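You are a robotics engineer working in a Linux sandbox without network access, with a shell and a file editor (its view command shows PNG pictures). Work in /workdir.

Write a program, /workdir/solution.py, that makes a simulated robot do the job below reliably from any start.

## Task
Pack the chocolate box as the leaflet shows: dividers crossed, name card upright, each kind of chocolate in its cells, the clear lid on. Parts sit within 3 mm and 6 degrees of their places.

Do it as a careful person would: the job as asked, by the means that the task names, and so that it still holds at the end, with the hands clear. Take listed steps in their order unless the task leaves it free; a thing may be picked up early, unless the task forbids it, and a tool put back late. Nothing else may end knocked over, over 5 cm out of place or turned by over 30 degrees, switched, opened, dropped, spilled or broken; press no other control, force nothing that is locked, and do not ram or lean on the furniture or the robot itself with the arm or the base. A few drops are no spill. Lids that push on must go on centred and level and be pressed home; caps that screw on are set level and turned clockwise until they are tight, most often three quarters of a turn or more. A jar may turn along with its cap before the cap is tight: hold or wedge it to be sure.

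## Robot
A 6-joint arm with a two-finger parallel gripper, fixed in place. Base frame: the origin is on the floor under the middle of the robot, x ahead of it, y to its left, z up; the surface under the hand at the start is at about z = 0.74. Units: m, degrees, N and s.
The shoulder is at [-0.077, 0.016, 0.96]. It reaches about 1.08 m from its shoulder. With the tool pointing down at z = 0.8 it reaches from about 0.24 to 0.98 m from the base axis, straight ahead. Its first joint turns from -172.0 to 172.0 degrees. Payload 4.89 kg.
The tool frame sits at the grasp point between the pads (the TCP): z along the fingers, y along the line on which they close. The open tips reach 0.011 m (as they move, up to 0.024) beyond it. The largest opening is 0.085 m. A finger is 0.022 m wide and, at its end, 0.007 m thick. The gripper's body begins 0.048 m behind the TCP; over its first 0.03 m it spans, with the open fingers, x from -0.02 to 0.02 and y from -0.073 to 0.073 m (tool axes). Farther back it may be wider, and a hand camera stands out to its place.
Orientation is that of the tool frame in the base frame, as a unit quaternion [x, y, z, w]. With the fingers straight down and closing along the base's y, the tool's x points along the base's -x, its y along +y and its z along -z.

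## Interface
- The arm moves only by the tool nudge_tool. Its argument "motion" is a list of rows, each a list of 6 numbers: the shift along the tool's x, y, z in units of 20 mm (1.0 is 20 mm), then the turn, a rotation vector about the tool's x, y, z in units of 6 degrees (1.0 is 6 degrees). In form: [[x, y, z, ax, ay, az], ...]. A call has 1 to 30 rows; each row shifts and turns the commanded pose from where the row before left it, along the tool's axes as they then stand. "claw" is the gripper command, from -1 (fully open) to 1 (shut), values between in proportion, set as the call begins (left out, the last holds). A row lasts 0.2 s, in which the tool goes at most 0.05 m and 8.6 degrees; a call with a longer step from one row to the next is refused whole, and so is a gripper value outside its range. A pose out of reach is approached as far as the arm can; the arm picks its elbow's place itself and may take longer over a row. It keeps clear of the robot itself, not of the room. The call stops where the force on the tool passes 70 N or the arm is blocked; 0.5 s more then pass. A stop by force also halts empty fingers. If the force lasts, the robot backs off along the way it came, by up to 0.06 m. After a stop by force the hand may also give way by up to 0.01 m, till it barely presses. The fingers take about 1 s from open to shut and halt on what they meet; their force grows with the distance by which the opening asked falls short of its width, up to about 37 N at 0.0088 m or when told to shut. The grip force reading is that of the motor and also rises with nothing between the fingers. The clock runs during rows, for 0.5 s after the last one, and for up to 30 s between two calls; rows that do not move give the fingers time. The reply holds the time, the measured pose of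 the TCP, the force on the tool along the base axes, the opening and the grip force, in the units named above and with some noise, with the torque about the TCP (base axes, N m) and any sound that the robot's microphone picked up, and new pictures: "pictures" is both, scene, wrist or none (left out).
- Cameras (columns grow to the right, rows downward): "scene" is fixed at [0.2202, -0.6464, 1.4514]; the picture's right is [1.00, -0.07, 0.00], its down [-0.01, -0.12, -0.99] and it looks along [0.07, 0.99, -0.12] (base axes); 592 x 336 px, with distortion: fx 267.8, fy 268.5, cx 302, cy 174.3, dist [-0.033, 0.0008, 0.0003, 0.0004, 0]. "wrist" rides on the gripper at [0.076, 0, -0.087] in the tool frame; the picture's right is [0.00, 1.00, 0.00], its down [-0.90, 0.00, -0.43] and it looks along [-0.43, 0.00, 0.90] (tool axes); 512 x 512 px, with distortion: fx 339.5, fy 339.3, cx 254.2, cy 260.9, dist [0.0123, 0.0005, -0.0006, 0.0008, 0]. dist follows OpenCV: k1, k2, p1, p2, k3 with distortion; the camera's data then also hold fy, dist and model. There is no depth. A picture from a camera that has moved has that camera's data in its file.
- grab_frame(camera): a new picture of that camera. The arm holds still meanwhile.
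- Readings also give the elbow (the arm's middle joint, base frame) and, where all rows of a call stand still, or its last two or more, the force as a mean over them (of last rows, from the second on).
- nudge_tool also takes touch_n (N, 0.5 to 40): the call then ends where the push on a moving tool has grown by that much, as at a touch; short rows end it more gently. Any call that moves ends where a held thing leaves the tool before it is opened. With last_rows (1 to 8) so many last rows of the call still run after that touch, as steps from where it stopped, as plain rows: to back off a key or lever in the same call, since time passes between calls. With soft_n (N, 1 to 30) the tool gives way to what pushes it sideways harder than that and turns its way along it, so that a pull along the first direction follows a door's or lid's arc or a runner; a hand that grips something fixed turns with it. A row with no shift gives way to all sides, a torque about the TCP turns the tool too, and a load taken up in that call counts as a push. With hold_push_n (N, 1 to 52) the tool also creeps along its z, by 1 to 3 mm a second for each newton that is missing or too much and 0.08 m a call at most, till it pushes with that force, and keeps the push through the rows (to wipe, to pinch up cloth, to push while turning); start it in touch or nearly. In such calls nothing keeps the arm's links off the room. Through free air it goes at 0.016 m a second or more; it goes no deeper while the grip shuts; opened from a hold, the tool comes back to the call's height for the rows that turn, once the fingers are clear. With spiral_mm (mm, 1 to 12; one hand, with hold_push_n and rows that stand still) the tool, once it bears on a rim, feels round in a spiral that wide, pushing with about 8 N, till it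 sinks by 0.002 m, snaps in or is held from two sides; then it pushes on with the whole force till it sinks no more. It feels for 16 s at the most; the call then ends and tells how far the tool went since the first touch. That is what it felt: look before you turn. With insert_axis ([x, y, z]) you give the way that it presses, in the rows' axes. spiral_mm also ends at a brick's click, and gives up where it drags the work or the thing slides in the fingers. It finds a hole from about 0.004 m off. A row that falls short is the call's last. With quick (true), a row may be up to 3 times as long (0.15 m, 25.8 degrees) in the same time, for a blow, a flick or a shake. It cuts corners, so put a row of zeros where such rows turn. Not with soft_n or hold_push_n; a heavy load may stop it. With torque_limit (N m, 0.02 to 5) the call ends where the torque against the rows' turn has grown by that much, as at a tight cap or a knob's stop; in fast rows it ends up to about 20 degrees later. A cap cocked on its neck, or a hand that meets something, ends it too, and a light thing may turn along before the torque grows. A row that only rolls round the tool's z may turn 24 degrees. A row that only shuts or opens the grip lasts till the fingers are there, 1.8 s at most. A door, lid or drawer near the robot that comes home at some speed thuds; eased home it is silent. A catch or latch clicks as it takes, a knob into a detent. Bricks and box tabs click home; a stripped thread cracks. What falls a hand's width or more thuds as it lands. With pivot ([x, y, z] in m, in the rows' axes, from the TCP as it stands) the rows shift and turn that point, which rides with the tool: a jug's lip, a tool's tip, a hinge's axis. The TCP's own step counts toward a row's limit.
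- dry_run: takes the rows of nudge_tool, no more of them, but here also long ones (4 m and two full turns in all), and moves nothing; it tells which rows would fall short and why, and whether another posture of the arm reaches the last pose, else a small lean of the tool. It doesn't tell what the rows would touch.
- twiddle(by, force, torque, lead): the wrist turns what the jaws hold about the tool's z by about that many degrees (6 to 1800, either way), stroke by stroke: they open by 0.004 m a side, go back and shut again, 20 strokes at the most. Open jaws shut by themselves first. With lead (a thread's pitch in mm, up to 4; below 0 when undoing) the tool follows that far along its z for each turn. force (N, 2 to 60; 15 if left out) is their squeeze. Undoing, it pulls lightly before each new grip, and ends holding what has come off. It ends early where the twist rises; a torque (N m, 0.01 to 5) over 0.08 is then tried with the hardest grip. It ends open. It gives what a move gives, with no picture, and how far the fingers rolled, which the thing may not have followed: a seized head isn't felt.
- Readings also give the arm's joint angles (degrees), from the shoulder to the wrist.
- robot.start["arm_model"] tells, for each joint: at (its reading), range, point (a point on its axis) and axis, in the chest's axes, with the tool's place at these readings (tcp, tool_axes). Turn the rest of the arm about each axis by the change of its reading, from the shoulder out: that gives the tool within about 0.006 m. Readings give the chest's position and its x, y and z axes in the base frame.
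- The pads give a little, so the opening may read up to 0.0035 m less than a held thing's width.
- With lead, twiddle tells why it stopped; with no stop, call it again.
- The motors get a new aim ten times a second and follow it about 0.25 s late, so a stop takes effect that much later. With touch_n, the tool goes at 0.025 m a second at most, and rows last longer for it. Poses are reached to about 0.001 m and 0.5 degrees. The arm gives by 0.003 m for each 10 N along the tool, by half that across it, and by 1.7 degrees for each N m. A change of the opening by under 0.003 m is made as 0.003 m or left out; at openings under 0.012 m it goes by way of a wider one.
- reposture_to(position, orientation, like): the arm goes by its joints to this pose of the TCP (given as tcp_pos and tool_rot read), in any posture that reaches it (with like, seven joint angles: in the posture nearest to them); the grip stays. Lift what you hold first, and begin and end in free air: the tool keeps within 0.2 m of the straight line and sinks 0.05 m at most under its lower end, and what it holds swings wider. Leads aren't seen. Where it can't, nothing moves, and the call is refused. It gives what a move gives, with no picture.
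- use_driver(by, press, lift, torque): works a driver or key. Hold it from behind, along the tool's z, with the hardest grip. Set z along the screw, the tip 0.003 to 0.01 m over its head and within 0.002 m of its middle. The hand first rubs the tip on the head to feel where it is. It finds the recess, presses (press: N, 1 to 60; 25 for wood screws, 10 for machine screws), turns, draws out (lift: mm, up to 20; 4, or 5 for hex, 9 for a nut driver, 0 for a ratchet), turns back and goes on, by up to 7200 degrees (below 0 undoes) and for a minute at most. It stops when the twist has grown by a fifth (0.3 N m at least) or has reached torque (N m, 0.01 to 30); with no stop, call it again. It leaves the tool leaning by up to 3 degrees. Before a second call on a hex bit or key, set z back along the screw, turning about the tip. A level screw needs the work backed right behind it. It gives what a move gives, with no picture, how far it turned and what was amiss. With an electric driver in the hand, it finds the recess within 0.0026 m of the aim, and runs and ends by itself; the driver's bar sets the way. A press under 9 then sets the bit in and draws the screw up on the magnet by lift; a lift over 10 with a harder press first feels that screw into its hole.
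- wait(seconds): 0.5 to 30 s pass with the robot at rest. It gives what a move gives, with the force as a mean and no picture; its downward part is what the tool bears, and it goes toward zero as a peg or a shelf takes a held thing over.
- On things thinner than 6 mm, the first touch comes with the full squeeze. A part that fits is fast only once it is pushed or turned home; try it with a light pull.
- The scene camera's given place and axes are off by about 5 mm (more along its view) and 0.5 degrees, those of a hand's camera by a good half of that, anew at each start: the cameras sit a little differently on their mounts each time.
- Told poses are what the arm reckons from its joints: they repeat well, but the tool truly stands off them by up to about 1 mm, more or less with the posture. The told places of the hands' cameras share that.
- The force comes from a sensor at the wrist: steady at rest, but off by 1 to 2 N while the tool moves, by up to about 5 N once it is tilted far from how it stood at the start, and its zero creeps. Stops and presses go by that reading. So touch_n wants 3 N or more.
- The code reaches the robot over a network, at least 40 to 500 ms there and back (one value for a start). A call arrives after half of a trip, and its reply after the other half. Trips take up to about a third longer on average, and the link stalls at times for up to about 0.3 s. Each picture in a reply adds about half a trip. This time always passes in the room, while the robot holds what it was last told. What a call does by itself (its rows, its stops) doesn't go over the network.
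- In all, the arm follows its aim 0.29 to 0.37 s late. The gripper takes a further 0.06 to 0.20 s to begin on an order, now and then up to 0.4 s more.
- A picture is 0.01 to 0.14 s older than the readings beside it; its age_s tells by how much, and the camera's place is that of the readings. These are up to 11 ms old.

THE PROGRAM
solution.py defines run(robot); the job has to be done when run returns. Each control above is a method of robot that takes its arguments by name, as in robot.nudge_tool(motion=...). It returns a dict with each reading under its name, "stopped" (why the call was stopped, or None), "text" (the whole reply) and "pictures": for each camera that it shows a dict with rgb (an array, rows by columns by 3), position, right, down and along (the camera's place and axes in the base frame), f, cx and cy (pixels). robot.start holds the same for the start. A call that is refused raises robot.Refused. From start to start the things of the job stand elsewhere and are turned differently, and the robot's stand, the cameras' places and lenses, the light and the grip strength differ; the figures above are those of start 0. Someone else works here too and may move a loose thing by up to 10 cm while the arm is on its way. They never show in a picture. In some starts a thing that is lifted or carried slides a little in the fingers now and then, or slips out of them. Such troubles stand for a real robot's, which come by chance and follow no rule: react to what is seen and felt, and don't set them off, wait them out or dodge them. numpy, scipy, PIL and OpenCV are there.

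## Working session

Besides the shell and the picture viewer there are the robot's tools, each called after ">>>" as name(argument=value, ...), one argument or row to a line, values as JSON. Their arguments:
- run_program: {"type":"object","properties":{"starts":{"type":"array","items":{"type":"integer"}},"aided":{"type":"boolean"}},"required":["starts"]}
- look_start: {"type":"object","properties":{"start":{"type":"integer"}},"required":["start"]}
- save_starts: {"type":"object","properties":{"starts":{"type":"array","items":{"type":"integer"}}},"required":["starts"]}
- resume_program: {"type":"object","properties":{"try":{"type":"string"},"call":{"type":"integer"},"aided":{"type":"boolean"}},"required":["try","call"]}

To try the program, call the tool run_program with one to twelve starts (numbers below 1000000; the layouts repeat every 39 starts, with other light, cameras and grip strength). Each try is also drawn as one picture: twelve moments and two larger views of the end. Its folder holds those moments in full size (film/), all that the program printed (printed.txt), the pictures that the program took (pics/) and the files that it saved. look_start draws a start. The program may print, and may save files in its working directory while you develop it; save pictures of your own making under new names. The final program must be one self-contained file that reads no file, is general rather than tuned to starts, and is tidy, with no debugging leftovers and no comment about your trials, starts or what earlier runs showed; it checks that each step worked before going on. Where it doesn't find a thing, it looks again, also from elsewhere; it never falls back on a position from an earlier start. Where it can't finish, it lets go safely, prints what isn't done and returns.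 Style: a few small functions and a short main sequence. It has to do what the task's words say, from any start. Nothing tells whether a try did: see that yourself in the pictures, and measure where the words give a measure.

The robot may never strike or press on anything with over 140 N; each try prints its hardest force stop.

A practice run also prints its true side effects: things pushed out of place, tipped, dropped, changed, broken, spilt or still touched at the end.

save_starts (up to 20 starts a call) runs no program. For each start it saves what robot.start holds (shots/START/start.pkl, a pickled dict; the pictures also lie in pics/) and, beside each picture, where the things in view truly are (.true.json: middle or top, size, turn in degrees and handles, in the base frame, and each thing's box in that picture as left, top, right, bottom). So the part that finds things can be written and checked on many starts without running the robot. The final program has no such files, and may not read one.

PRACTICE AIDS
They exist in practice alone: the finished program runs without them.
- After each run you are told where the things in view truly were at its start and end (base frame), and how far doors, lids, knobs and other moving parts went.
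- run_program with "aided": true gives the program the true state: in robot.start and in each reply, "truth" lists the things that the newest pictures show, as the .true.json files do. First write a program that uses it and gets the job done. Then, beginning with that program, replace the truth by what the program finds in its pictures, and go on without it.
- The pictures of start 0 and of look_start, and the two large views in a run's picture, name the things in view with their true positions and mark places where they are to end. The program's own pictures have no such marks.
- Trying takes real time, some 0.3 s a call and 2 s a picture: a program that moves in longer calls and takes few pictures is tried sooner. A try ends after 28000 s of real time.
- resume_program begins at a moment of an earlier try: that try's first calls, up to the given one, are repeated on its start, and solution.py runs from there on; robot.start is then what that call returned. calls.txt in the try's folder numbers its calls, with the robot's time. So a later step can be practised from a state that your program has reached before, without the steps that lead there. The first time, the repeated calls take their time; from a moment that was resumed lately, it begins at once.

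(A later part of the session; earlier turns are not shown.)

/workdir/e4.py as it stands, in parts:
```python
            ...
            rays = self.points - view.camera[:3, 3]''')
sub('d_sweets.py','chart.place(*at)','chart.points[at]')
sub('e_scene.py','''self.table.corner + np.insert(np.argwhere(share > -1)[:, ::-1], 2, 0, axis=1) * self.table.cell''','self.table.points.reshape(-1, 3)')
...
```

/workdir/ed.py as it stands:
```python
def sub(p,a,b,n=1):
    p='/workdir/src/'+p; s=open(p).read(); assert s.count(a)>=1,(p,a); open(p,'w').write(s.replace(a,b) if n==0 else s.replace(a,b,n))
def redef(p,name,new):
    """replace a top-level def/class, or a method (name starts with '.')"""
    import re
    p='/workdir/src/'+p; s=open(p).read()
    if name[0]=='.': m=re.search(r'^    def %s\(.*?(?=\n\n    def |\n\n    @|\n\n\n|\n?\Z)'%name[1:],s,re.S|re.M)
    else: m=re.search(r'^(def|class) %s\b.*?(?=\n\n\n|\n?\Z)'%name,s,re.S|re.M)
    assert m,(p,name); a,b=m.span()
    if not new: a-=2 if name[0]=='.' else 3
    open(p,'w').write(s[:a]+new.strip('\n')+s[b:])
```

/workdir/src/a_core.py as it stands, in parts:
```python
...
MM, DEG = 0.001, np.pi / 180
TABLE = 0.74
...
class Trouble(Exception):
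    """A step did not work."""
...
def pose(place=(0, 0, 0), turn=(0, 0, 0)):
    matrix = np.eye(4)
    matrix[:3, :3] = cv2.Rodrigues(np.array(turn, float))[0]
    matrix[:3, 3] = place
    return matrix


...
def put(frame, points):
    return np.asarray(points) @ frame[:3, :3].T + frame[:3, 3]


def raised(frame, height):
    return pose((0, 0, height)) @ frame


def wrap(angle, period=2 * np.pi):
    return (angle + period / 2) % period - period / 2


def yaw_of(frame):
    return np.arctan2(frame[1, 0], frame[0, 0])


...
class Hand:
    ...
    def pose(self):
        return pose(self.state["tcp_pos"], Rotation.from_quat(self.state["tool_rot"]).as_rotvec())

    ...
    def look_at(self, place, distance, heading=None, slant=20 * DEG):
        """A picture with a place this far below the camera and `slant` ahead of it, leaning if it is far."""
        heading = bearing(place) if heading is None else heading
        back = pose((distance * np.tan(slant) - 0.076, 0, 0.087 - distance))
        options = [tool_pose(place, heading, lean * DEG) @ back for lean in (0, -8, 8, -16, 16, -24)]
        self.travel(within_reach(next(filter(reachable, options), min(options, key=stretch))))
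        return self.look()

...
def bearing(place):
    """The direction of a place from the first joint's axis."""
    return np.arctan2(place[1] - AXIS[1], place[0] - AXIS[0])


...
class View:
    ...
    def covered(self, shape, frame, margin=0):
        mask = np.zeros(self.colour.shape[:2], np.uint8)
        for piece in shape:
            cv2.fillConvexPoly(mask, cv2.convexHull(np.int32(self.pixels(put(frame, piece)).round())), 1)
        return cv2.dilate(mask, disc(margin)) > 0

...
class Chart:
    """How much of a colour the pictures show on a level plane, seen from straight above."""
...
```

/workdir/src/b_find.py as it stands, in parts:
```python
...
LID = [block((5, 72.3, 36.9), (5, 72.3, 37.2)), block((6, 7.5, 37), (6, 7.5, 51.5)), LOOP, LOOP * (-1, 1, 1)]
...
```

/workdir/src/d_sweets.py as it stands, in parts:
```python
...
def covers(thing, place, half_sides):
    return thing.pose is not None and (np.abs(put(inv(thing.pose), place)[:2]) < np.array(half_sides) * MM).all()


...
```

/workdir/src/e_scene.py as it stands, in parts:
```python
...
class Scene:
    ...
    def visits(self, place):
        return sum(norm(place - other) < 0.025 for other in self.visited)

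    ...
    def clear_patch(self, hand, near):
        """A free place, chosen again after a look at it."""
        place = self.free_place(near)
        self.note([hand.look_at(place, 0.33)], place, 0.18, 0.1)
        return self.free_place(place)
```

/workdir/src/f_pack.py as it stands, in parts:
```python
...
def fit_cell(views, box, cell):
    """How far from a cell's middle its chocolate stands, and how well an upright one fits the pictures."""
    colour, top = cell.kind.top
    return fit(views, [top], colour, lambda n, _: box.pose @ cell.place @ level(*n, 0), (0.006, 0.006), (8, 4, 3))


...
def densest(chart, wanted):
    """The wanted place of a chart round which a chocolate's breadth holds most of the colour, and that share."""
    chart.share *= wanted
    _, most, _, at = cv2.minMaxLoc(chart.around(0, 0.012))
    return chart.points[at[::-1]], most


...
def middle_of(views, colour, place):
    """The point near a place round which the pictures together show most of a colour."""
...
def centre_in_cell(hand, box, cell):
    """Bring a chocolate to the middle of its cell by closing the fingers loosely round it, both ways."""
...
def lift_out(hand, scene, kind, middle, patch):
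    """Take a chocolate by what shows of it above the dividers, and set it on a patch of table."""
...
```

```bash
cd /workdir; cat src/f_pack.py src/g_lid.py
```

```text
# ---------------------------------------------------------------- chocolates: moving them

def inspect(hand, scene, spot):
    """Look at a chocolate from two sides; returns its pose."""
    hand.grip(0.085)
    place, kind = spot.place, spot.kind
    scene.visited.append(place)
    for distance in (0.33, 0.15) if spot.score < 0.6 else (0.15,):
        views = [hand.look_at(place, distance, bearing(place) + turn * DEG, 30 * DEG) for turn in (30, -30)]
        scene.note(views, place, 0.16, 0.05)
        near = [each.place for each in scene.loose if each.kind is kind and norm(each.place - place) < 0.02]
        if not near:
            raise Trouble(f"no {kind.name} is where one seemed to be")
        place = near[0]
    frame, match = lie_of(views, kind, place)
    if match < 0.45:
        raise Trouble(f"it is unclear how the {kind.name} lies")
    return frame


def plan_direct(scene, cell, frame):
    """The best grip that takes an upright chocolate straight to its cell: (tool, hold), merit."""
    kind, options = cell.kind, []
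    for lean in np.array([0, -8, 8, -16, 16, -24, 24]) * DEG:
        hold = holding(kind.straight - 0.007, 0, lean)
        tool, merit = scene.easiest(kind.spun(frame), hold, kind.size + 0.007)
        ease = scene.easiest(kind.spun(raised(scene.box.pose @ cell.place, 0.005)), hold, kind.size + 0.004)[1]
        options.append(((tool, hold), merit + min(ease, 1) - 12 * abs(lean)))
    return best_of(options)


def plan_regrip(scene, kind, frame, place):
    """The best grip for setting a chocolate down at a place, upright if that can be: (tool, hold, last tool), merit."""
    options = []
    for lean in np.arange(-180, 180, 8) * DEG:
        hold = holding(kind.straight / 2, 0, lean)
        tool, merit = scene.easiest(kind.spun(frame), hold, kind.size + 0.007)
        for tilt, cost in ((0, 0), (12, 1), (-12, 1), (24, 2.5), (-24, 2.5), (90, 9), (-90, 9)) if tool is not None else ():
            lying = pose(turn=(0, tilt * DEG, 0))
            ends = [level(*place[:2], TABLE - lowest(kind, lying), turn * DEG) @ lying for turn in range(0, 360, 30)]
            end, ease = scene.easiest(ends, hold, kind.size + 0.007)
            if end is not None:
                options.append(((tool, hold, end), merit + ease - cost + 3 * abs(tool[2, 2]) + 3 * abs(end[2, 2])))
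    if not options:
        raise Trouble(f"the {kind.name} is out of reach")
    return best_of(options)


def pick_chocolate(hand, scene, kind, frame, tool, hold):
    """Take a chocolate, after a last look from just above it; returns its pose in the tool's frame."""
    scene.tried.append(tool)
    hand.grip(kind.size + 0.007)
    hand.travel(within_reach(raised(tool, 0.035)))
    shift, match = fit([hand.look()], kind.shape, kind.edge, lambda n, _: pose((*n, 0)) @ frame, (0.003, 0.003), (8, 4, 3))
    if match < 0.35 or norm(shift) > 0.005:
        raise Trouble(f"the {kind.name} has moved")
    tool = pose((*shift, 0)) @ tool
    hand.move(raised(tool, 0.022), step=0.006)
    if hand.lower(tool) > 0.006:
        raise Trouble(f"the fingers met something beside the {kind.name}")
    if hand.state["stopped"]:
        hand.rise(0.001)
    hand.take(kind.name, kind.size - 0.005, kind.size + 0.005)
    hold = pose((inv(hand.pose) @ tool)[:3, 3] * (1, 0, 1)) @ hold
    scene.loose = [each for each in scene.loose if norm((each.place - put(frame, MIDDLE[:3, 3]))[:2]) > 0.018]
    hand.rise(0.03)
    return hold


def move_aside(hand, scene, kind, frame):
    """Set a chocolate down on a free patch of table, upright if one grip can do that; returns its spot."""
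    place = scene.clear_patch(hand, frame[:3, 3])
    (tool, hold, end), _ = plan_regrip(scene, kind, frame, place)
    hand.set_down(end @ hold @ inv(pick_chocolate(hand, scene, kind, frame, tool, hold)))
    scene.loose.append(Spot(kind, np.r_[place[:2], TABLE + 0.017], 1))
    return scene.loose[-1]


def fetch(hand, scene, cell):
    """Take a chocolate for a cell, upright; returns its pose in the tool's frame."""
    kind = cell.kind
    spot = scene.likeliest(kind)[0]
    for _ in range(4):
        frame = inspect(hand, scene, spot)
        grip, merit = plan_direct(scene, cell, frame) if tilt_of(frame) < DEG else (None, -np.inf)
        if merit > -4:
            return pick_chocolate(hand, scene, kind, frame, *grip)
        spot = move_aside(hand, scene, kind, frame)
    raise Trouble(f"the {kind.name} will not stand upright")


def set_in_cell(hand, scene, cell, hold):
    """Lower a held chocolate until the fingertips are just above the dividers, and open them a little."""
    box, kind = scene.box, cell.kind
    end = scene.easiest(kind.spun(raised(box.pose @ cell.place, 0.005)), hold, kind.size + 0.004)[0]
    if end is None:
        raise Trouble("the box is out of reach")
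    way = inv(box.pose) @ raised(end, TABLE + 0.0237 - put(end, hand_points(kind.size))[:, 2].min())
    hover(hand, box, raised(way, 0.035))
    hand.move(raised(box.pose @ way, 0.025), step=0.01)
    if hand.lower(box.pose @ way) > 0.005:
        raise Trouble(f"the {kind.name} does not go into its cell")
    hand.let_go(0.005)
    cell.filled = True


def fit_cell(views, box, cell):
    """How far from a cell's middle its chocolate stands, and how well an upright one fits the pictures."""
    colour, top = cell.kind.top
    return fit(views, [top], colour, lambda n, _: box.pose @ cell.place @ level(*n, 0), (0.006, 0.006), (8, 4, 3))


def in_cell(view, box, cell):
    shift, match = fit_cell([view], box, cell)
    return match > 0.55 and norm(shift) < 0.0024


def densest(chart, wanted):
    """The wanted place of a chart round which a chocolate's breadth holds most of the colour, and that share."""
    chart.share *= wanted
    _, most, _, at = cv2.minMaxLoc(chart.around(0, 0.012))
    return chart.points[at[::-1]], most


def find_stray(view, scene):
    """The kind and the place of a chocolate that lies in the box but not in a filled cell, or None."""
    finds = []
    for kind in KINDS:
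        chart = Chart([view], kind.boxed, raised(scene.box.pose, 0.024)[:3, 3], 0.11, 0.001)
        local = put(inv(scene.box.pose), chart.points)[..., :2]
        wanted = (np.abs(local - (0, -0.009)) < (0.084, 0.059)).all(-1)
        for cell in [each for each in scene.cells if each.filled]:
            wanted &= norm(local - cell.place[:2, 3], axis=-1) > (0.018 if cell.kind is kind else 0.014)
        place, share = densest(chart, wanted)
        finds.append(((kind, place), share))
    stray, share = best_of(finds)
    return stray if share > 0.35 else None


def find_on_top(hand, scene, kind):
    """The place of a chocolate that lies on top of the others; the camera looks along the card."""
    box = scene.box.pose
    ahead = bearing(box[:3, 3])
    view = hand.look_at(put(box, (0, 0.055, 0)), 0.27, ahead + wrap(yaw_of(box) - ahead, np.pi))
    view.hidden |= view.covered([put(cell.place, kind.shape[0]) for cell in scene.cells if cell.filled and cell.kind is kind], box, 3)
    chart = Chart([view], kind.boxed, raised(box, 0.034)[:3, 3], 0.11, 0.001)
    place, share = densest(chart, (np.abs(put(inv(box), chart.points)[..., :2]) < (0.08, 0.06)).all(-1))
    if share < 0.55:
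        raise Trouble(f"no {kind.name} is to be seen")
    return place


def middle_of(views, colour, place):
    """The point near a place round which the pictures together show most of a colour."""
    peaks = []
    for height in np.arange(0.016, 0.048, 0.002):
        charts = [Chart([view], colour, np.r_[place[:2], TABLE + height], 0.045, 0.0015) for view in views]
        near = ramp(norm((charts[0].points - place)[..., :2], axis=-1), 0.03, 0.014)
        _, most, _, at = cv2.minMaxLoc(near * sum(chart.around(0, radius) for chart in charts for radius in (0.012, 0.016)))
        peaks.append((charts[0].points[at[::-1]], most))
    return best_of(peaks)[0]


def centre_in_cell(hand, box, cell):
    """Bring a chocolate to the middle of its cell by closing the fingers loosely round it, both ways."""
    for turn in (0, np.pi / 2):
        tool = handiest(box.pose @ cell.place, holding(0.0182, turn, 0))
        hand.grip(cell.kind.size + 0.008)
        hand.travel(raised(tool, 0.025))
        hand.lower(tool, step=0.002)
        hand.grip(0.025 if cell.kind is PINK else cell.kind.size + 0.001)
        hand.let_go(0.005)
    cell.filled = True


def lift_out(hand, scene, kind, middle, patch):
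    """Take a chocolate by what shows of it above the dividers, and set it on a patch of table."""
    frames = [level(*middle, turn * DEG) for turn in range(0, 360, 15)]
    tool, _ = scene.easiest(frames, holding(max(-0.006, TABLE + 0.021 - middle[2]), 0, 0), 0.034)
    if tool is None:
        raise Trouble("the box is out of reach")
    scene.tried.append(tool)
    hand.grip(0.034)
    hand.travel(raised(tool, 0.03))
    hand.lower(tool, step=0.002)
    if hand.state["stopped"]:
        hand.rise(0.001)
    hand.take(kind.name, 0.012, 0.033)
    hand.rise(0.03)
    hand.set_down(pose((*(patch - tool[:3, 3])[:2], 0)) @ raised(tool, TABLE + 0.015 - middle[2]), 0.012)
    scene.loose.append(Spot(kind, np.r_[patch[:2], TABLE + 0.017], 0.7))


def clear_stray(hand, scene, kind, place):
    """Take a stray chocolate out of the box; one that stands in a cell of its kind is only centred."""
    patch, box = scene.clear_patch(hand, place), scene.box
    views = [hand.look_at(place, 0.17, bearing(place) + turn * DEG, 20 * DEG) for turn in (-90, 0, 90)]
    middle = middle_of(views, kind.boxed, place)
    cell = min(scene.cells, key=lambda each: norm(put(box.pose, each.place[:3, 3]) - middle))
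    if kind is cell.kind and fit_cell(views, box, cell)[1] > 0.6:
        centre_in_cell(hand, box, cell)
    else:
        lift_out(hand, scene, kind, middle, patch)


def review(hand, scene):
    """Check every filled cell, with a second and a third look if need be; returns a picture of the box."""
    box = scene.box
    hand.grip(0.085)
    view = seek(hand, box)
    for cell in [each for each in scene.cells if each.filled and not in_cell(view, box, each)]:
        place = put(box.pose @ cell.place, (0, 0, 0.02))
        cell.filled = any(in_cell(hand.look_at(place, 0.2, bearing(place) + turn * DEG, 8 * DEG), box, cell) for turn in (0, 60))
    return view


def fill_cell(hand, scene, cell):
    """Fill a cell from the table; a chocolate that is missing there is looked for on top of the others."""
    if scene.likeliest(cell.kind)[1] < 0.62:
        scene.survey(hand)
    if scene.likeliest(cell.kind)[0] is None:
        clear_stray(hand, scene, cell.kind, find_on_top(hand, scene, cell.kind))
    else:
        set_in_cell(hand, scene, cell, fetch(hand, scene, cell))


def pack_chocolates(hand, scene):
    """Fill the cells from the back to the front, putting right whatever lies amiss."""
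    card = scene.parts[-1]
    for _ in scene.rounds:
        view = review(hand, scene)
        stray, empty = find_stray(view, scene), [cell for cell in scene.cells if not cell.filled]
        if not in_place(view, card, scene.box):
            card.trail, card.fitted = hand.trail if card.fitted else card.trail, False
            fit_part(hand, scene, card)
        elif stray:
            clear_stray(hand, scene, *stray)
        elif empty:
            fill_cell(hand, scene, empty[0])
        else:
            return
    raise Trouble("the chocolates do not stay in their cells")
# ---------------------------------------------------------------- the lid

LID_SEAT = 0.005


def plan_lid(scene, goal):
    """The best grip on the lid's bow, by its knot or by its ends, for taking it to a goal: (hold, width)."""
    options = []
    for turn, width in ((0, 0.016), (np.pi, 0.016), (np.pi / 2, 0.068), (-np.pi / 2, 0.068)):
        for lean in np.arange(-32, 33, 8) * DEG:
            hold = holding(0.039 + 0.011 * abs(np.sin(lean)), turn, lean, width)
            ends = [raised(scene.lid.pose @ inv(hold), 0.03), raised(handiest(goal, hold), 0.03)]
            overhang = scene.overhang(put(ends[0], hand_points(width)), scene.lid.pose[:3, 3]).max()
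            if all(map(reachable, ends)):
                options.append(((hold, width), -12 * abs(lean) - 40 * overhang - 20 * width - 0.5 * max(map(roll_of, ends))))
    if not options:
        raise Trouble("the lid is out of reach")
    return best_of(options)[0]


def take_lid(hand, scene, goal):
    """Lift the lid by its bow; returns its pose in the tool's frame."""
    lid = scene.lid
    hold, width = plan_lid(scene, goal)
    hand.grip(width + 0.012)
    for height in (0.06, 0.025):
        hand.travel(within_reach(raised(lid.pose @ inv(hold), height)))
        lid.pose, match = lid.fit([hand.look()], lid.pose, 0.002, (10, 5, 3))
        if match < 0.5:
            raise Trouble("the lid has moved")
    if hand.lower(lid.pose @ inv(hold), 5) > 0.005:
        raise Trouble("the fingers met something at the lid")
    hand.take("lid's bow", width - 0.005, width + 0.005)
    lid.trail, hold = hand.trail, inv(hand.pose) @ lid.pose
    hand.rise(0.05)
    view = hand.look()
    return inv(view.tool) @ lid.fit([view], view.tool @ hold, 0.002, (10, 5, 3))[0]


def put_lid_on(hand, scene, hold):
    """Lower the lid over the box, trying a little to the sides if it meets a wall, and press it home."""
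    box = scene.box
    home = handiest(raised(box.pose, LID_SEAT), hold) @ hold
    hand.travel(within_reach(raised(home @ inv(hold), 0.045)))
    seen, match = box.fit([hand.look()], box.pose, 0.0007, (6, 3, 3))
    if match < 0.45 or norm((seen - box.pose)[:3, 3]) > 0.005:
        raise Trouble("the box has moved")
    for x, y in ((0, 0), (1.5, 0), (-1.5, 0), (0, 1.5), (0, -1.5)):
        tool = home @ level(x * MM, y * MM, 0) @ inv(hold)
        hand.move(raised(tool, 0.034), step=0.005)
        if hand.lower(raised(tool, -0.003), 6, 0.002) < 0.009:
            hand.press(20)
            return hand.let_go(0.012)
        hand.move(raised(tool, 0.034), step=0.005)
    raise Trouble("the lid does not go down")


def lid_is_on(hand, scene):
    """Whether the ribbon lies level and square over the box, at the height of a lid that is home."""
    hand.grip(0.085)
    home = raised(scene.box.pose, LID_SEAT)
    place = raised(home, 0.04)[:3, 3]
    views = [hand.look_at(place, 0.2, bearing(place) + turn * DEG, 32 * DEG) for turn in (-70, 0, 70)]
    frame, match = fit_free(views, LID, scarlet, home)
    misses = put(inv(home) @ frame, LID[0]) - LID[0]
    dbg('LIDON', round(match, 2), r3(misses[:4]), tilt_of(frame) / DEG)
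    return match > 0.55 and np.abs(misses[:, 2]).max() < 0.002 and np.abs(misses[:, :2]).max() < 0.005


def recover_lid(hand, scene):
    """Find the lid after a failed try; if it lies on the box or against it, put it back where it was at first."""
    lid = scene.lid
    guesses = [raised(tipped(roll), height) for height in (0, 0.025) for roll in (0, -12, 12)]
    lid.pose, _ = find_fallen(hand, scene, lid, (scarlet, scarlet, 0.05), [LID], guesses)
    if lid.pose[2, 3] > TABLE + 0.003:
        hand.set_down(handiest(lid.first, take_lid(hand, scene, lid.first)), 0.008)
        lid.pose = lid.first
    lid.pose, lid.trail = level(*lid.pose[:2, 3], TABLE, yaw_of(lid.pose)), []


def close_box(hand, scene):
    if scene.lid.trail:
        recover_lid(hand, scene)
    pack_chocolates(hand, scene)
    seek(hand, scene.lid)
    put_lid_on(hand, scene, take_lid(hand, scene, raised(scene.box.pose, LID_SEAT)))
    if not lid_is_on(hand, scene):
        raise Trouble("the lid is not on")
```

```bash
cd /workdir; cat src/h_fallen.py src/y_main.py src/zdev.py; cat tmp/drop.py tmp/d1.py; sed -n 400,412p src/a_core.py
```

```text
# ---------------------------------------------------------------- what has slipped out of the fingers

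def tipped(angle):
    return pose(turn=(angle * DEG, 0, 0))


def masked(view, scene):
    """The picture with the standing parts hidden, so that they are not mistaken for a fallen one."""
    view.hidden |= view.covered([put(frame, part.shape[0]) for part, frame in scene.standing()], np.eye(4), 4)
    return view


def sightings(hand, scene, thing, colour, footprints, height):
    """Level poses near a thing's trail in which its colour fills one of these footprints, the clearest first."""
    ends = np.linspace(thing.trail[0], thing.trail[-1], 9) * (1, 1, 0) + (0, 0, TABLE + height)
    turn = (0, 40, -40)[len(scene.visited) % 3] * DEG
    views = [masked(hand.look_at(place, 0.34, bearing(place) + side * 0.4 + turn), scene) for side, place in zip((-1, 0, 1), ends[::4])]
    charts = [Chart([view], colour, ends[4], 0.2 + norm(ends[0] - ends[4]), 0.002) for view in views]
    points = charts[0].points
    weight = ramp(norm(points[..., None, :] - ends, axis=-1).min(-1), 0.2, 0.08) * ramp(put(scene.front, points)[..., 1], 0.1, 0.05)
    for _ in range(4):
        frame, _ = best_of(chart.best(shape, np.arange(0, 180, 4) * DEG, weight) for chart in charts for shape in footprints)
        yield frame
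        weight = weight * (norm(put(inv(frame), points)[..., :2] * (0.3, 1), axis=-1) > 0.02)


def find_fallen(hand, scene, thing, colour, footprints, guesses):
    """The pose of a thing that may lie any way, and the pictures that show it; `guesses` are relative to a sighting."""
    hand.grip(0.085)
    scene.visited.append(thing.trail[-1])
    for sighting in sightings(hand, scene, thing, colour[0], footprints, colour[2]):
        place = raised(sighting, colour[2])[:3, 3]
        views = [masked(hand.look_at(place, 0.21, bearing(place) + turn * DEG, slant * DEG), scene)
                 for turn, slant in ((-70, 30), (0, 36), (0, 8), (70, 30))]
        frame, match = best_of(fit_free(views, thing.shape, colour[1], sighting @ guess) for guess in guesses)
        if match > 0.55:
            return frame, views
    raise Trouble(f"the {thing.name} is not to be seen")


def fit_free(views, shape, colour, guess):
    """A thing's pose near a guess, turning about the middle of its corners, and how well it fits."""
    middle = pose(np.vstack(shape).mean(0))

    def place(numbers, _=None):
        return guess @ middle @ pose(numbers[:3], numbers[3:]) @ inv(middle)

    numbers, match = fit(views, shape, colour, place, (0.015, 0.01, 0.01, 0.3, 0.1, 0.1), (24, 14, 8, 4, 3))
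    seen = np.mean([view.shows(view.pixels(put(place(numbers), np.vstack(shape) * along))) for view in views
                    for along in np.linspace((0, 1, 1), (1, 1, 1), 6)])
    sunk = TABLE - put(place(numbers), np.vstack(shape))[:, 2].min()
    return place(numbers), match * ramp(seen, 0.1, 0.5) - 0.3 * ramp(sunk, 0.002, 0.006)


def mark_score(views, part, frame):
    """How well the pictures show a part's notches or berries where this pose has them."""
    points = put(frame, part.marks[:, None] + np.linspace(-2, 2, 9)[:, None] * (MM, 0, 0))
    total = 0
    for view in views:
        sight = put(inv(frame), view.camera[:3, 3])
        shown = tones(view.sample(view.pixels(points)))
        marked = berry(*shown).mean(1) if part.is_card else 1 - gold(*shown).min(1)
        weight = ramp(abs(sight[1]) / norm(sight), 0.15, 0.7) * view.shows(view.pixels(points[:, 4]))
        total += np.mean(weight * (marked - 0.3))
    return total


def lies_flat(frame):
    return abs(frame[2, 1]) > np.cos(18 * DEG) * np.hypot(frame[2, 1], frame[2, 2])


def find_part(hand, scene, part):
    """How a part stands or lies that is no longer in its slot."""
    footprints = [part.shape, [put(tipped(90) @ inv(part.middle), part.shape[0])]]
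    guesses = [pose((0, 0, height)) @ tipped(roll) @ inv(part.middle) for height in (0.006, 0.022) for roll in range(0, 180, 30)]
    frame, views = find_fallen(hand, scene, part, (part.colour, part.edge, 0.012), footprints, guesses)
    dbg('MIDDLE', P(frame @ part.middle))
    if lies_flat(frame):
        frame = raised(frame @ part.middle @ tipped(np.arctan(frame[2, 2] / frame[2, 1]) / DEG) @ inv(part.middle), -0.0015)
    ways = [frame, frame @ part.middle @ tipped(180) @ inv(part.middle)]
    dbg('MARKS', [(round(mark_score(views, part, way), 2), round(way[2, 2], 2)) for way in ways])
    return max(ways, key=lambda way: mark_score(views, part, way) + 0.1 * way[2, 2])


def grips_on(part):
    """Grips by a part's faces or edges: the fingertips' frame with z toward the tool, opening, skews and cost."""
    end = part.length / 2
    for x in [0] + [side * off for side in (-1, 1) for off in (0.015, 0.03, end - 0.02, end - 0.004)]:
        for side in (0, 180):
            start, cost = pose((x, 0, part.height / 2)) @ tipped(side), 10 * abs(x) + 2 * bool(x)
            yield start @ pose((0, 0, part.height / 2 - 0.007)), 0.019, (0, -15, 15, -30, 30), cost
            for slack in (0.005, 0.011):
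                yield start @ tipped(90) @ pose((0, 0, -0.001)), part.height + slack, (0,), cost + 5.5 - 150 * slack


def plan_rescue(scene, part, frame):
    """The best grip on a part as it lies: (tool, hold, opening), merit."""
    options = []
    for grip, opening, skews, cost in grips_on(part):
        for skew, turn, lean in product(skews, (0, np.pi), (0, -14)):
            hold = holding(0.011 * abs(np.sin(lean * DEG)), turn, lean * DEG, opening) @ inv(grip)
            tool, merit = scene.easiest([frame @ grip @ tipped(skew) @ inv(grip)], hold, opening)
            options.append(((tool, hold, opening), merit - cost - abs(skew) / 7 - abs(lean) / 2))
    return best_of(options)


def spine(part):
    return np.linspace(-0.5, 0.5, 12)[:, None] * (part.length, 0, 0) + (0, 0, part.height / 2)


def drag_clear(hand, scene, part, frame):
    """Press on a part that lies flat beside something, and draw it away from that."""
    line = put(frame, spine(part))
    middle = level(*line.mean(0) + (0, 0, 0.0015), yaw_of(frame))
    spots = [middle @ level(x * MM, y * MM, 0, turn) for x in (0, -15, 15) for y in (0, -5, 5) for turn in (0, np.pi)]
    tool, _ = scene.easiest(spots, holding(0, 0, 0, 0), 0)
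    if tool is None:
        raise Trouble(f"the {part.name} is out of reach")
    shifts = [level(0, 0, 0, turn * DEG)[:3, 0] * 0.03 for turn in range(0, 360, 20)]
    above = line + (0, 0, 0.012)
    shift = max(shifts, key=lambda each: sum(scene.clearance(above + each * way, AXIS).min() for way in (0.2, 0.6, 1)))
    scene.tried.append(tool)
    hand.grip(0)
    hand.travel(raised(tool, 0.025))
    hand.lower(raised(tool, -0.005), step=0.002)
    hand.move(pose(shift) @ hand.aim, step=0.003, hold_push_n=4)
    hand.rise(0.03)
    part.trail = [line.mean(0) + shift]


def topple(hand, part, hold, place):
    """Turn a grip by the edges into one by the faces; returns the new hold.

    With the tool pointing a little upward and the fingers eased, the part falls flat onto the lower finger.
    """
    side = -np.sign(hold[1, 2])
    way = bearing(place)
    upright = tool_pose(put(level(*AXIS[:2], TABLE, way), (0.5, 0, 0.25)), way - side * np.pi / 2)
    hand.travel(upright)
    hand.swivel(upright @ tipped(112 * side))
    hand.grip(hand.width + 0.006)
    hand.grip(0)
    hand.swivel(upright)
    if hand.width < 0.001:
        raise Slip("it slipped out of the fingers")
    hand.held = hand.width
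    return pose((0, 0, finger_reach(0.003) - 0.002)) @ tipped(90 * side) @ pose(turn=rotation_between(np.eye(4), hold))


def set_up(hand, scene, part, frame):
    """Take a part as it lies and set it on a free patch: on its lower edge if that can be, else flat."""
    patch = scene.free_place(frame[:3, 3])
    (tool, hold, opening), _ = plan_rescue(scene, part, frame)
    if tool is None:
        raise Trouble(f"the {part.name} is out of reach")
    scene.tried.append(tool)
    hand.grip(opening)
    hand.travel(within_reach(tool @ pose((0, 0, -0.03))))
    by_edges = opening > part.height + 0.004
    depth, widths = (0.004, (part.height - 0.002, part.height + 0.002)) if by_edges else (0.001, THICKNESS)
    if hand.lower(tool @ pose((0, 0, depth)), step=0.002) > 0.008:
        raise Trouble(f"the fingers met something at the {part.name}")
    hand.take(part.name, *widths)
    part.trail = hand.trail
    hand.rise(0.03)
    if by_edges and abs(hold[0, 3]) < 0.006:
        hold = topple(hand, part, hold, patch)
    ends = []
    for roll, cost in ((0, 0), (-150, 40), (-90, 40), (90, 40), (-15, 50), (15, 50), (180, 60), (165, 60)):
        lying = raised(tipped(roll), -put(tipped(roll), part.shape[0])[:, 2].min())
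        frames = [level(*patch[:2], TABLE, bearing(patch) + turn * DEG) @ lying for turn in range(-140, -39, 10)]
        end, merit = scene.easiest(frames + [each @ level(0, 0, 0, np.pi) for each in frames if roll], hold, 0.02, spine(part))
        ends.append((end, merit - cost))
    if best_of(ends)[0] is None:
        raise Trouble(f"the {part.name} cannot be set down")
    hand.set_down(best_of(ends)[0], 0.012)
    part.trail = [patch]


def recover(hand, scene, part):
    """Find a part that has left its slot and set it on its lower edge if it has fallen; returns its pose."""
    for _ in range(5):
        frame = find_part(hand, scene, part)
        (_, hold, _), merit = plan_rescue(scene, part, frame)
        if tilt_of(frame) < 9 * DEG and abs(frame[2, 0]) < 0.02 and abs(hold[0, 3]) < 0.006:
            return level(*put(frame, (0, 0, 0.008)) - (0, 0, 0.008), yaw_of(frame))
        (drag_clear if merit < -5 and abs(frame[2, 1]) > 0.8 else set_up)(hand, scene, part, frame)
    raise Trouble(f"the {part.name} will not stand")
# ---------------------------------------------------------------- the job

def free_hand(hand):
    """Put back what the fingers still hold, and rise clear."""
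    try:
        if hand.held:
            hand.rise(0.03)
            hand.travel(within_reach(raised(hand.origin, 0.03)))
            hand.lower(hand.origin)
            hand.let_go()
    except Trouble:
        pass
    hand.move(within_reach(raised(hand.aim, max(CARRY - hand.aim[2, 3], 0))), step=0.01)


def persist(hand, tries, step, *things):
    """Do a step, taking it up afresh when it goes wrong."""
    for _ in range(tries):
        try:
            return step(hand, *things)
        except (Trouble, hand.robot.Refused) as trouble:
            print(f"Trying again: {trouble}")
            free_hand(hand)
    raise Trouble("too many tries failed")


def run(robot):
    hand = Hand(robot)
    scene = Scene(hand.pose[:3, 3])
    steps = [("finding the box", 5, calibrate, scene.box), ("finding the parts", 5, scene.survey)]
    steps += [(part.name, 8, fit_part, scene, part) for part in scene.parts]
    steps += [("chocolates", 30, pack_chocolates, scene), ("lid", 8, close_box, scene)]
    try:
        while steps:
            persist(hand, *steps[0][1:])
            steps.pop(0)
        print("The box is packed.")
    except Trouble:
        print("Not done:", ", ".join(step[0] for step in steps))
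import pickle, sys, time
_meta = []
def r3(x, k=1000, n=1): return np.round(np.array(x) * k, n).tolist()
def P(f): return f"{r3(f[:3,3])} yaw {yaw_of(f)/DEG:.2f} tilt {np.degrees(np.arccos(np.clip(f[2,2],-1,1))):.1f}"
_log = open('dev.txt', 'w')
def dbg(*a): print(*a, file=_log, flush=True)
_calls = [0]
class _Robot:
    def __init__(s, r): s.r = r; s.start = r.start; s.Refused = r.Refused
    def __getattr__(s, n):
        def f(**k):
            out = getattr(s.r, n)(**k); _calls[0] += 1
            if out.get('stopped') or 'touch_n' in k or 'claw' in k or 'hold_push_n' in k or 'sound' in out.get('text',''):
                dbg(f"   #{_calls[0]} {n} { {a:(round(b,3) if isinstance(b,float) else b) for a,b in k.items() if a!='motion'} } tcp {out.get('tcp_pos')} F {out.get('contact_force')} w {out.get('width')} g {out.get('grasp_force')} STOP {out.get('stopped')}", [l for l in out['text'].splitlines() if 'sound' in l])
            return out
        return f
_look = Hand.look
def _look2(self):
    v = _look(self); v.n = _calls[0]
    pic = {k: x for k, x in self.state['pictures']['wrist'].items() if k != 'rgb'}
    _meta.append(dict(n=v.n, pic=pic, mount=self.mount, tool=v.tool, width=v.width, by=sys._getframe(1).f_code.co_name, truth=self.state.get('truth')))
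    pickle.dump(_meta, open('meta.pkl', 'wb'))
    dbg(f"  look #{v.n} by {_meta[-1]['by']} t={self.state['time_s']}")
    return v
Hand.look = _look2
def _trace(name, owner=None):
    f = getattr(owner, name) if owner else globals()[name]
    def show(x):
        if isinstance(x, np.ndarray): return P(x) if x.shape == (4, 4) else str(r3(x, 1, 4))[:150] if x.ndim < 2 else '#'
        if isinstance(x, (tuple, list)): return '(' + ', '.join(show(y) for y in x[:14]) + ')'
        if isinstance(x, (float, np.floating)): return f'{x:.4f}'
        if hasattr(x, 'name'): return x.name + (' ' + P(x.pose) if getattr(x, 'pose', None) is not None else '')
        return str(x)[:60] if isinstance(x, (str, int, bool, np.bool_, type(None))) else '.'
    def g(*a, **k):
        t = time.process_time()
        try: out = f(*a, **k)
        except Trouble as e: dbg(f' {name} TROUBLE {e}'); raise
        dbg(f' {name}{show(a)} -> {show(out)} [{time.process_time()-t:.1f}s]'); return out
    if owner: setattr(owner, name, g)
    else: globals()[name] = g
_run = run
def run(robot):
    for n in 'calibrate front_score seek fit_slot fit_hold insert take_part in_place inspect lie_of plan_direct plan_regrip pick_chocolate set_in_cell find_part find_fallen plan_rescue topple drag_clear set_up recover recover_lid put_lid_on review clear_stray lift_out centre_in_cell find_on_top find_stray fit_cell middle_of press_home lid_is_on plan_lid take_lid close_box free_hand fit_part move_aside'.split():
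        if n in globals(): _trace(n)
    _trace('lower', Hand); _trace('track', Thing); _trace('fit', Thing)
    (globals().get('TEST') or _run)(_Robot(robot))
import random, inspect as _insp
DROP = dict(part=0, sweet=0, lid=0, stop=None, late=False)
_rng = random.Random()
_take, _send = Hand.take, Hand.send
def _take2(self, name, least, most):
    _take(self, name, least, most)
    if not hasattr(self, 'seeded'): _rng.seed(round(self.robot.start['tcp_pos'][0] * 1e4) + DROP.get('seed', 0) + int(self.robot.start['pictures']['wrist']['f'] * 100)); self.seeded = True; self.drops = {}
    by = sys._getframe(1).f_code.co_name; what = 'sweet' if 'choc' in name else 'lid' if 'lid' in name else 'part'
    self.fuse = None
    first = by in ('take_part', 'pick_chocolate', 'take_lid') and not {f.function for f in _insp.stack(0)} & {'move_aside', 'recover_lid'}
    if first and not getattr(self, 'dropped_last', False) and _rng.random() < DROP[what]:
        self.fuse = _rng.uniform(*DROP.get('span', (0.1, 1.0))); self.dropped_last = True
    elif first: self.dropped_last = False
def _send2(self, poses, **o):
    if getattr(self, 'fuse', None) is not None and self.held and len(poses) > 2 and norm((poses[-1] - poses[0])[:2, 3]) > 0.03:
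        k = max(1, int(self.fuse * (len(poses) - 1))); self.fuse = None
        _send(self, poses[:k + 1]); w = self.width
        if DROP.get('tip') and self.width < .006:
            a = _rng.uniform(-1, 1) * DROP['tip'] / 6 / 5; self.state = self.robot.nudge_tool(motion=[[0, 0, 0, a, 0, 0]] * 5); self.aim = self.pose
        dbg('DROP at', P(self.aim))
        self.robot.nudge_tool(motion=[STILL] * 3, claw=float(1 - (w + .012) / .0425)); self.state = self.robot.nudge_tool(motion=[STILL] * 5, claw=1.0)
        if k + 3 < len(poses) and not DROP.get('tip'): _send(self, poses[k:k + 3])
        return None
    return _send(self, poses, **o)
Hand.take, Hand.send = _take2, _send2
def TEST(robot):
    if DROP['stop'] == 'parts':
        global pack_chocolates, close_box
        pack_chocolates = close_box = lambda *a: None
    _run(robot)
DROP.update(sweet=.3, lid=.6, span=(.5,1.0), seed=2)
class View:
    """A white-balanced picture with its camera, and with the gripper masked out."""

    def __init__(self, picture, mount=np.eye(4), tool=None, width=0.085):
        rgb = picture["rgb"].astype(np.float32)
        bright = rgb.max(2)
        grey = (bright > 60) & (bright < 240) & (bright - rgb.min(2) < 0.22 * bright)
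        self.colour = rgb / (np.median(rgb[grey], 0) if grey.mean() > 0.01 else 128)
        self.tones = tones(cv2.GaussianBlur(self.colour, (0, 0), 0.7))
        self.lens = np.array([[picture["f"], 0, picture["cx"]], [0, picture["fy"], picture["cy"]], [0, 0, 1]])
        self.dist = np.array(picture["dist"], float)
        axes = np.array([picture["right"], picture["down"], picture["along"]]).T
        self.told = pose(picture["position"], Rotation.from_matrix(axes).as_rotvec())
```

```bash
cd /workdir; cat > tmp/e40.py <<'EOF'
from ed import *
redef('f_pack.py','find_on_top','''
def find_on_top(hand, scene, kind):
    """The place of a chocolate that lies on the others, on the lid or on the rack, and the colour that shows it there."""
    others = [put(cell.place, kind.shape[0]) for cell in scene.cells if cell.filled and cell.kind is kind]
    for thing, colour, known, size in ((scene.box, kind.boxed, others, (80, 60, 34)), (scene.lid, kind.colour, LID, (88, 72, 50)),
                                       (scene.rack, kind.boxed, [], (45, 97, 26))):
        ahead = bearing(thing.pose[:3, 3])
        view = hand.look_at(put(thing.pose, (0, 0.055 * (thing is scene.box), 0)), 0.27, ahead + wrap(yaw_of(thing.pose) - ahead, np.pi))
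        view.hidden |= view.covered(known, thing.pose, 3)
        chart = Chart([view], colour, raised(thing.pose, size[2] * MM)[:3, 3], 0.12, 0.001)
        place, share = densest(chart, covers(thing, chart.points, size[:2]))
        if share > 0.55:
            return place, colour
    raise Trouble(f"no {kind.name} is to be seen")
''')
sub('d_sweets.py','''    return thing.pose is not None and (np.abs(put(inv(thing.pose), place)[:2]) < np.array(half_sides) * MM).all()''',
'''    return (np.abs(put(inv(thing.pose), place)[..., :2]) < np.array(half_sides) * MM).all(-1)''')
sub('f_pack.py','for height in np.arange(0.016, 0.048, 0.002):','for height in np.arange(0.016, max(0.048, place[2] - TABLE + 0.008), 0.002):')
redef('f_pack.py','clear_stray','''
def clear_stray(hand, scene, kind, place, colour):
    """Take a stray chocolate back to the table; if it stands in a cell of its kind, first try to centre it."""
    patch, box = scene.clear_patch(hand, place), scene.box
    views = [hand.look_at(place, 0.17, bearing(place) + turn * DEG, 20 * DEG) for turn in (-90, 0, 90)]
    middle = middle_of(views, colour, place)
    cell = min(scene.cells, key=lambda each: norm(put(box.pose, each.place[:3, 3]) - middle))
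    scene.visited.append(middle)
    if kind is cell.kind and scene.visits(middle) % 2 and covers(box, middle, (84, 68)) and fit_cell(views, box, cell)[1] > 0.6:
        centre_in_cell(hand, box, cell)
    else:
        lift_out(hand, scene, kind, middle, patch)
''')
sub('f_pack.py','''    """The kind and the place of a chocolate that lies in the box but not in a filled cell, or None."""''',
'''    """The kind, the place and the colour of a chocolate that lies in the box but not in a filled cell, or None."""''')
sub('f_pack.py','finds.append(((kind, place), share))','finds.append(((kind, place, kind.boxed), share))')
sub('f_pack.py','clear_stray(hand, scene, cell.kind, find_on_top(hand, scene, cell.kind))','clear_stray(hand, scene, cell.kind, *find_on_top(hand, scene, cell.kind))')
sub('f_pack.py','''is looked for on top of the others."""''','''is looked for on top of things."""''')
EOF
export PYTHONPATH=$PYTHONPATH:.:tmp; python tmp/e40.py; grep -n "covers(" src/*.py; ls runs | tail -12; grep -n "free_place\|clear_stray\|centre_in" runs/032*104*/dev.txt | head -8
```

```text
src/d_sweets.py:52:def covers(thing, place, half_sides):
src/e_scene.py:51:            hidden = any(covers(thing, spot.place, size) for thing, size in taken)
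src/e_scene.py:84:        if self.parts[-1].fitted and covers(self.box, place, (84, 68)):
src/f_pack.py:149:        place, share = densest(chart, covers(thing, chart.points, size[:2]))
src/f_pack.py:203:    if kind is cell.kind and scene.visits(middle) % 2 and covers(box, middle, (84, 68)) and fit_cell(views, box, cell)[1] > 0.6:
031_start103
031_start111
031_start118
031_start121
031_start122
031_start125
032_start101
032_start104
032_start107
032_start112
032_start118
032_start122
478: centre_in_cell(., box [423.8, 596.1, 740.0] yaw 4.56 tilt 0.0, .) -> None [0.1s]
479: clear_stray(., ., milk chocolate, [0.3628, 0.5881, 0.764]) -> None [1.1s]
543: clear_stray(., ., dark chocolate, [0.4783, 0.6032, 0.764]) -> None [1.0s]
573: centre_in_cell(., box [423.5, 596.1, 740.0] yaw 4.59 tilt 0.0, .) -> None [0.1s]
574: clear_stray(., ., milk chocolate, [0.4345, 0.6371, 0.764]) -> None [1.2s]
609: centre_in_cell(., box [423.9, 596.5, 740.0] yaw 4.64 tilt 0.0, .) -> None [0.1s]
610: clear_stray(., ., milk chocolate, [0.4389, 0.6375, 0.764]) -> None [1.2s]
647: centre_in_cell(., box [423.8, 596.6, 740.0] yaw 4.64 tilt 0.0, .) -> None [0.1s]
```

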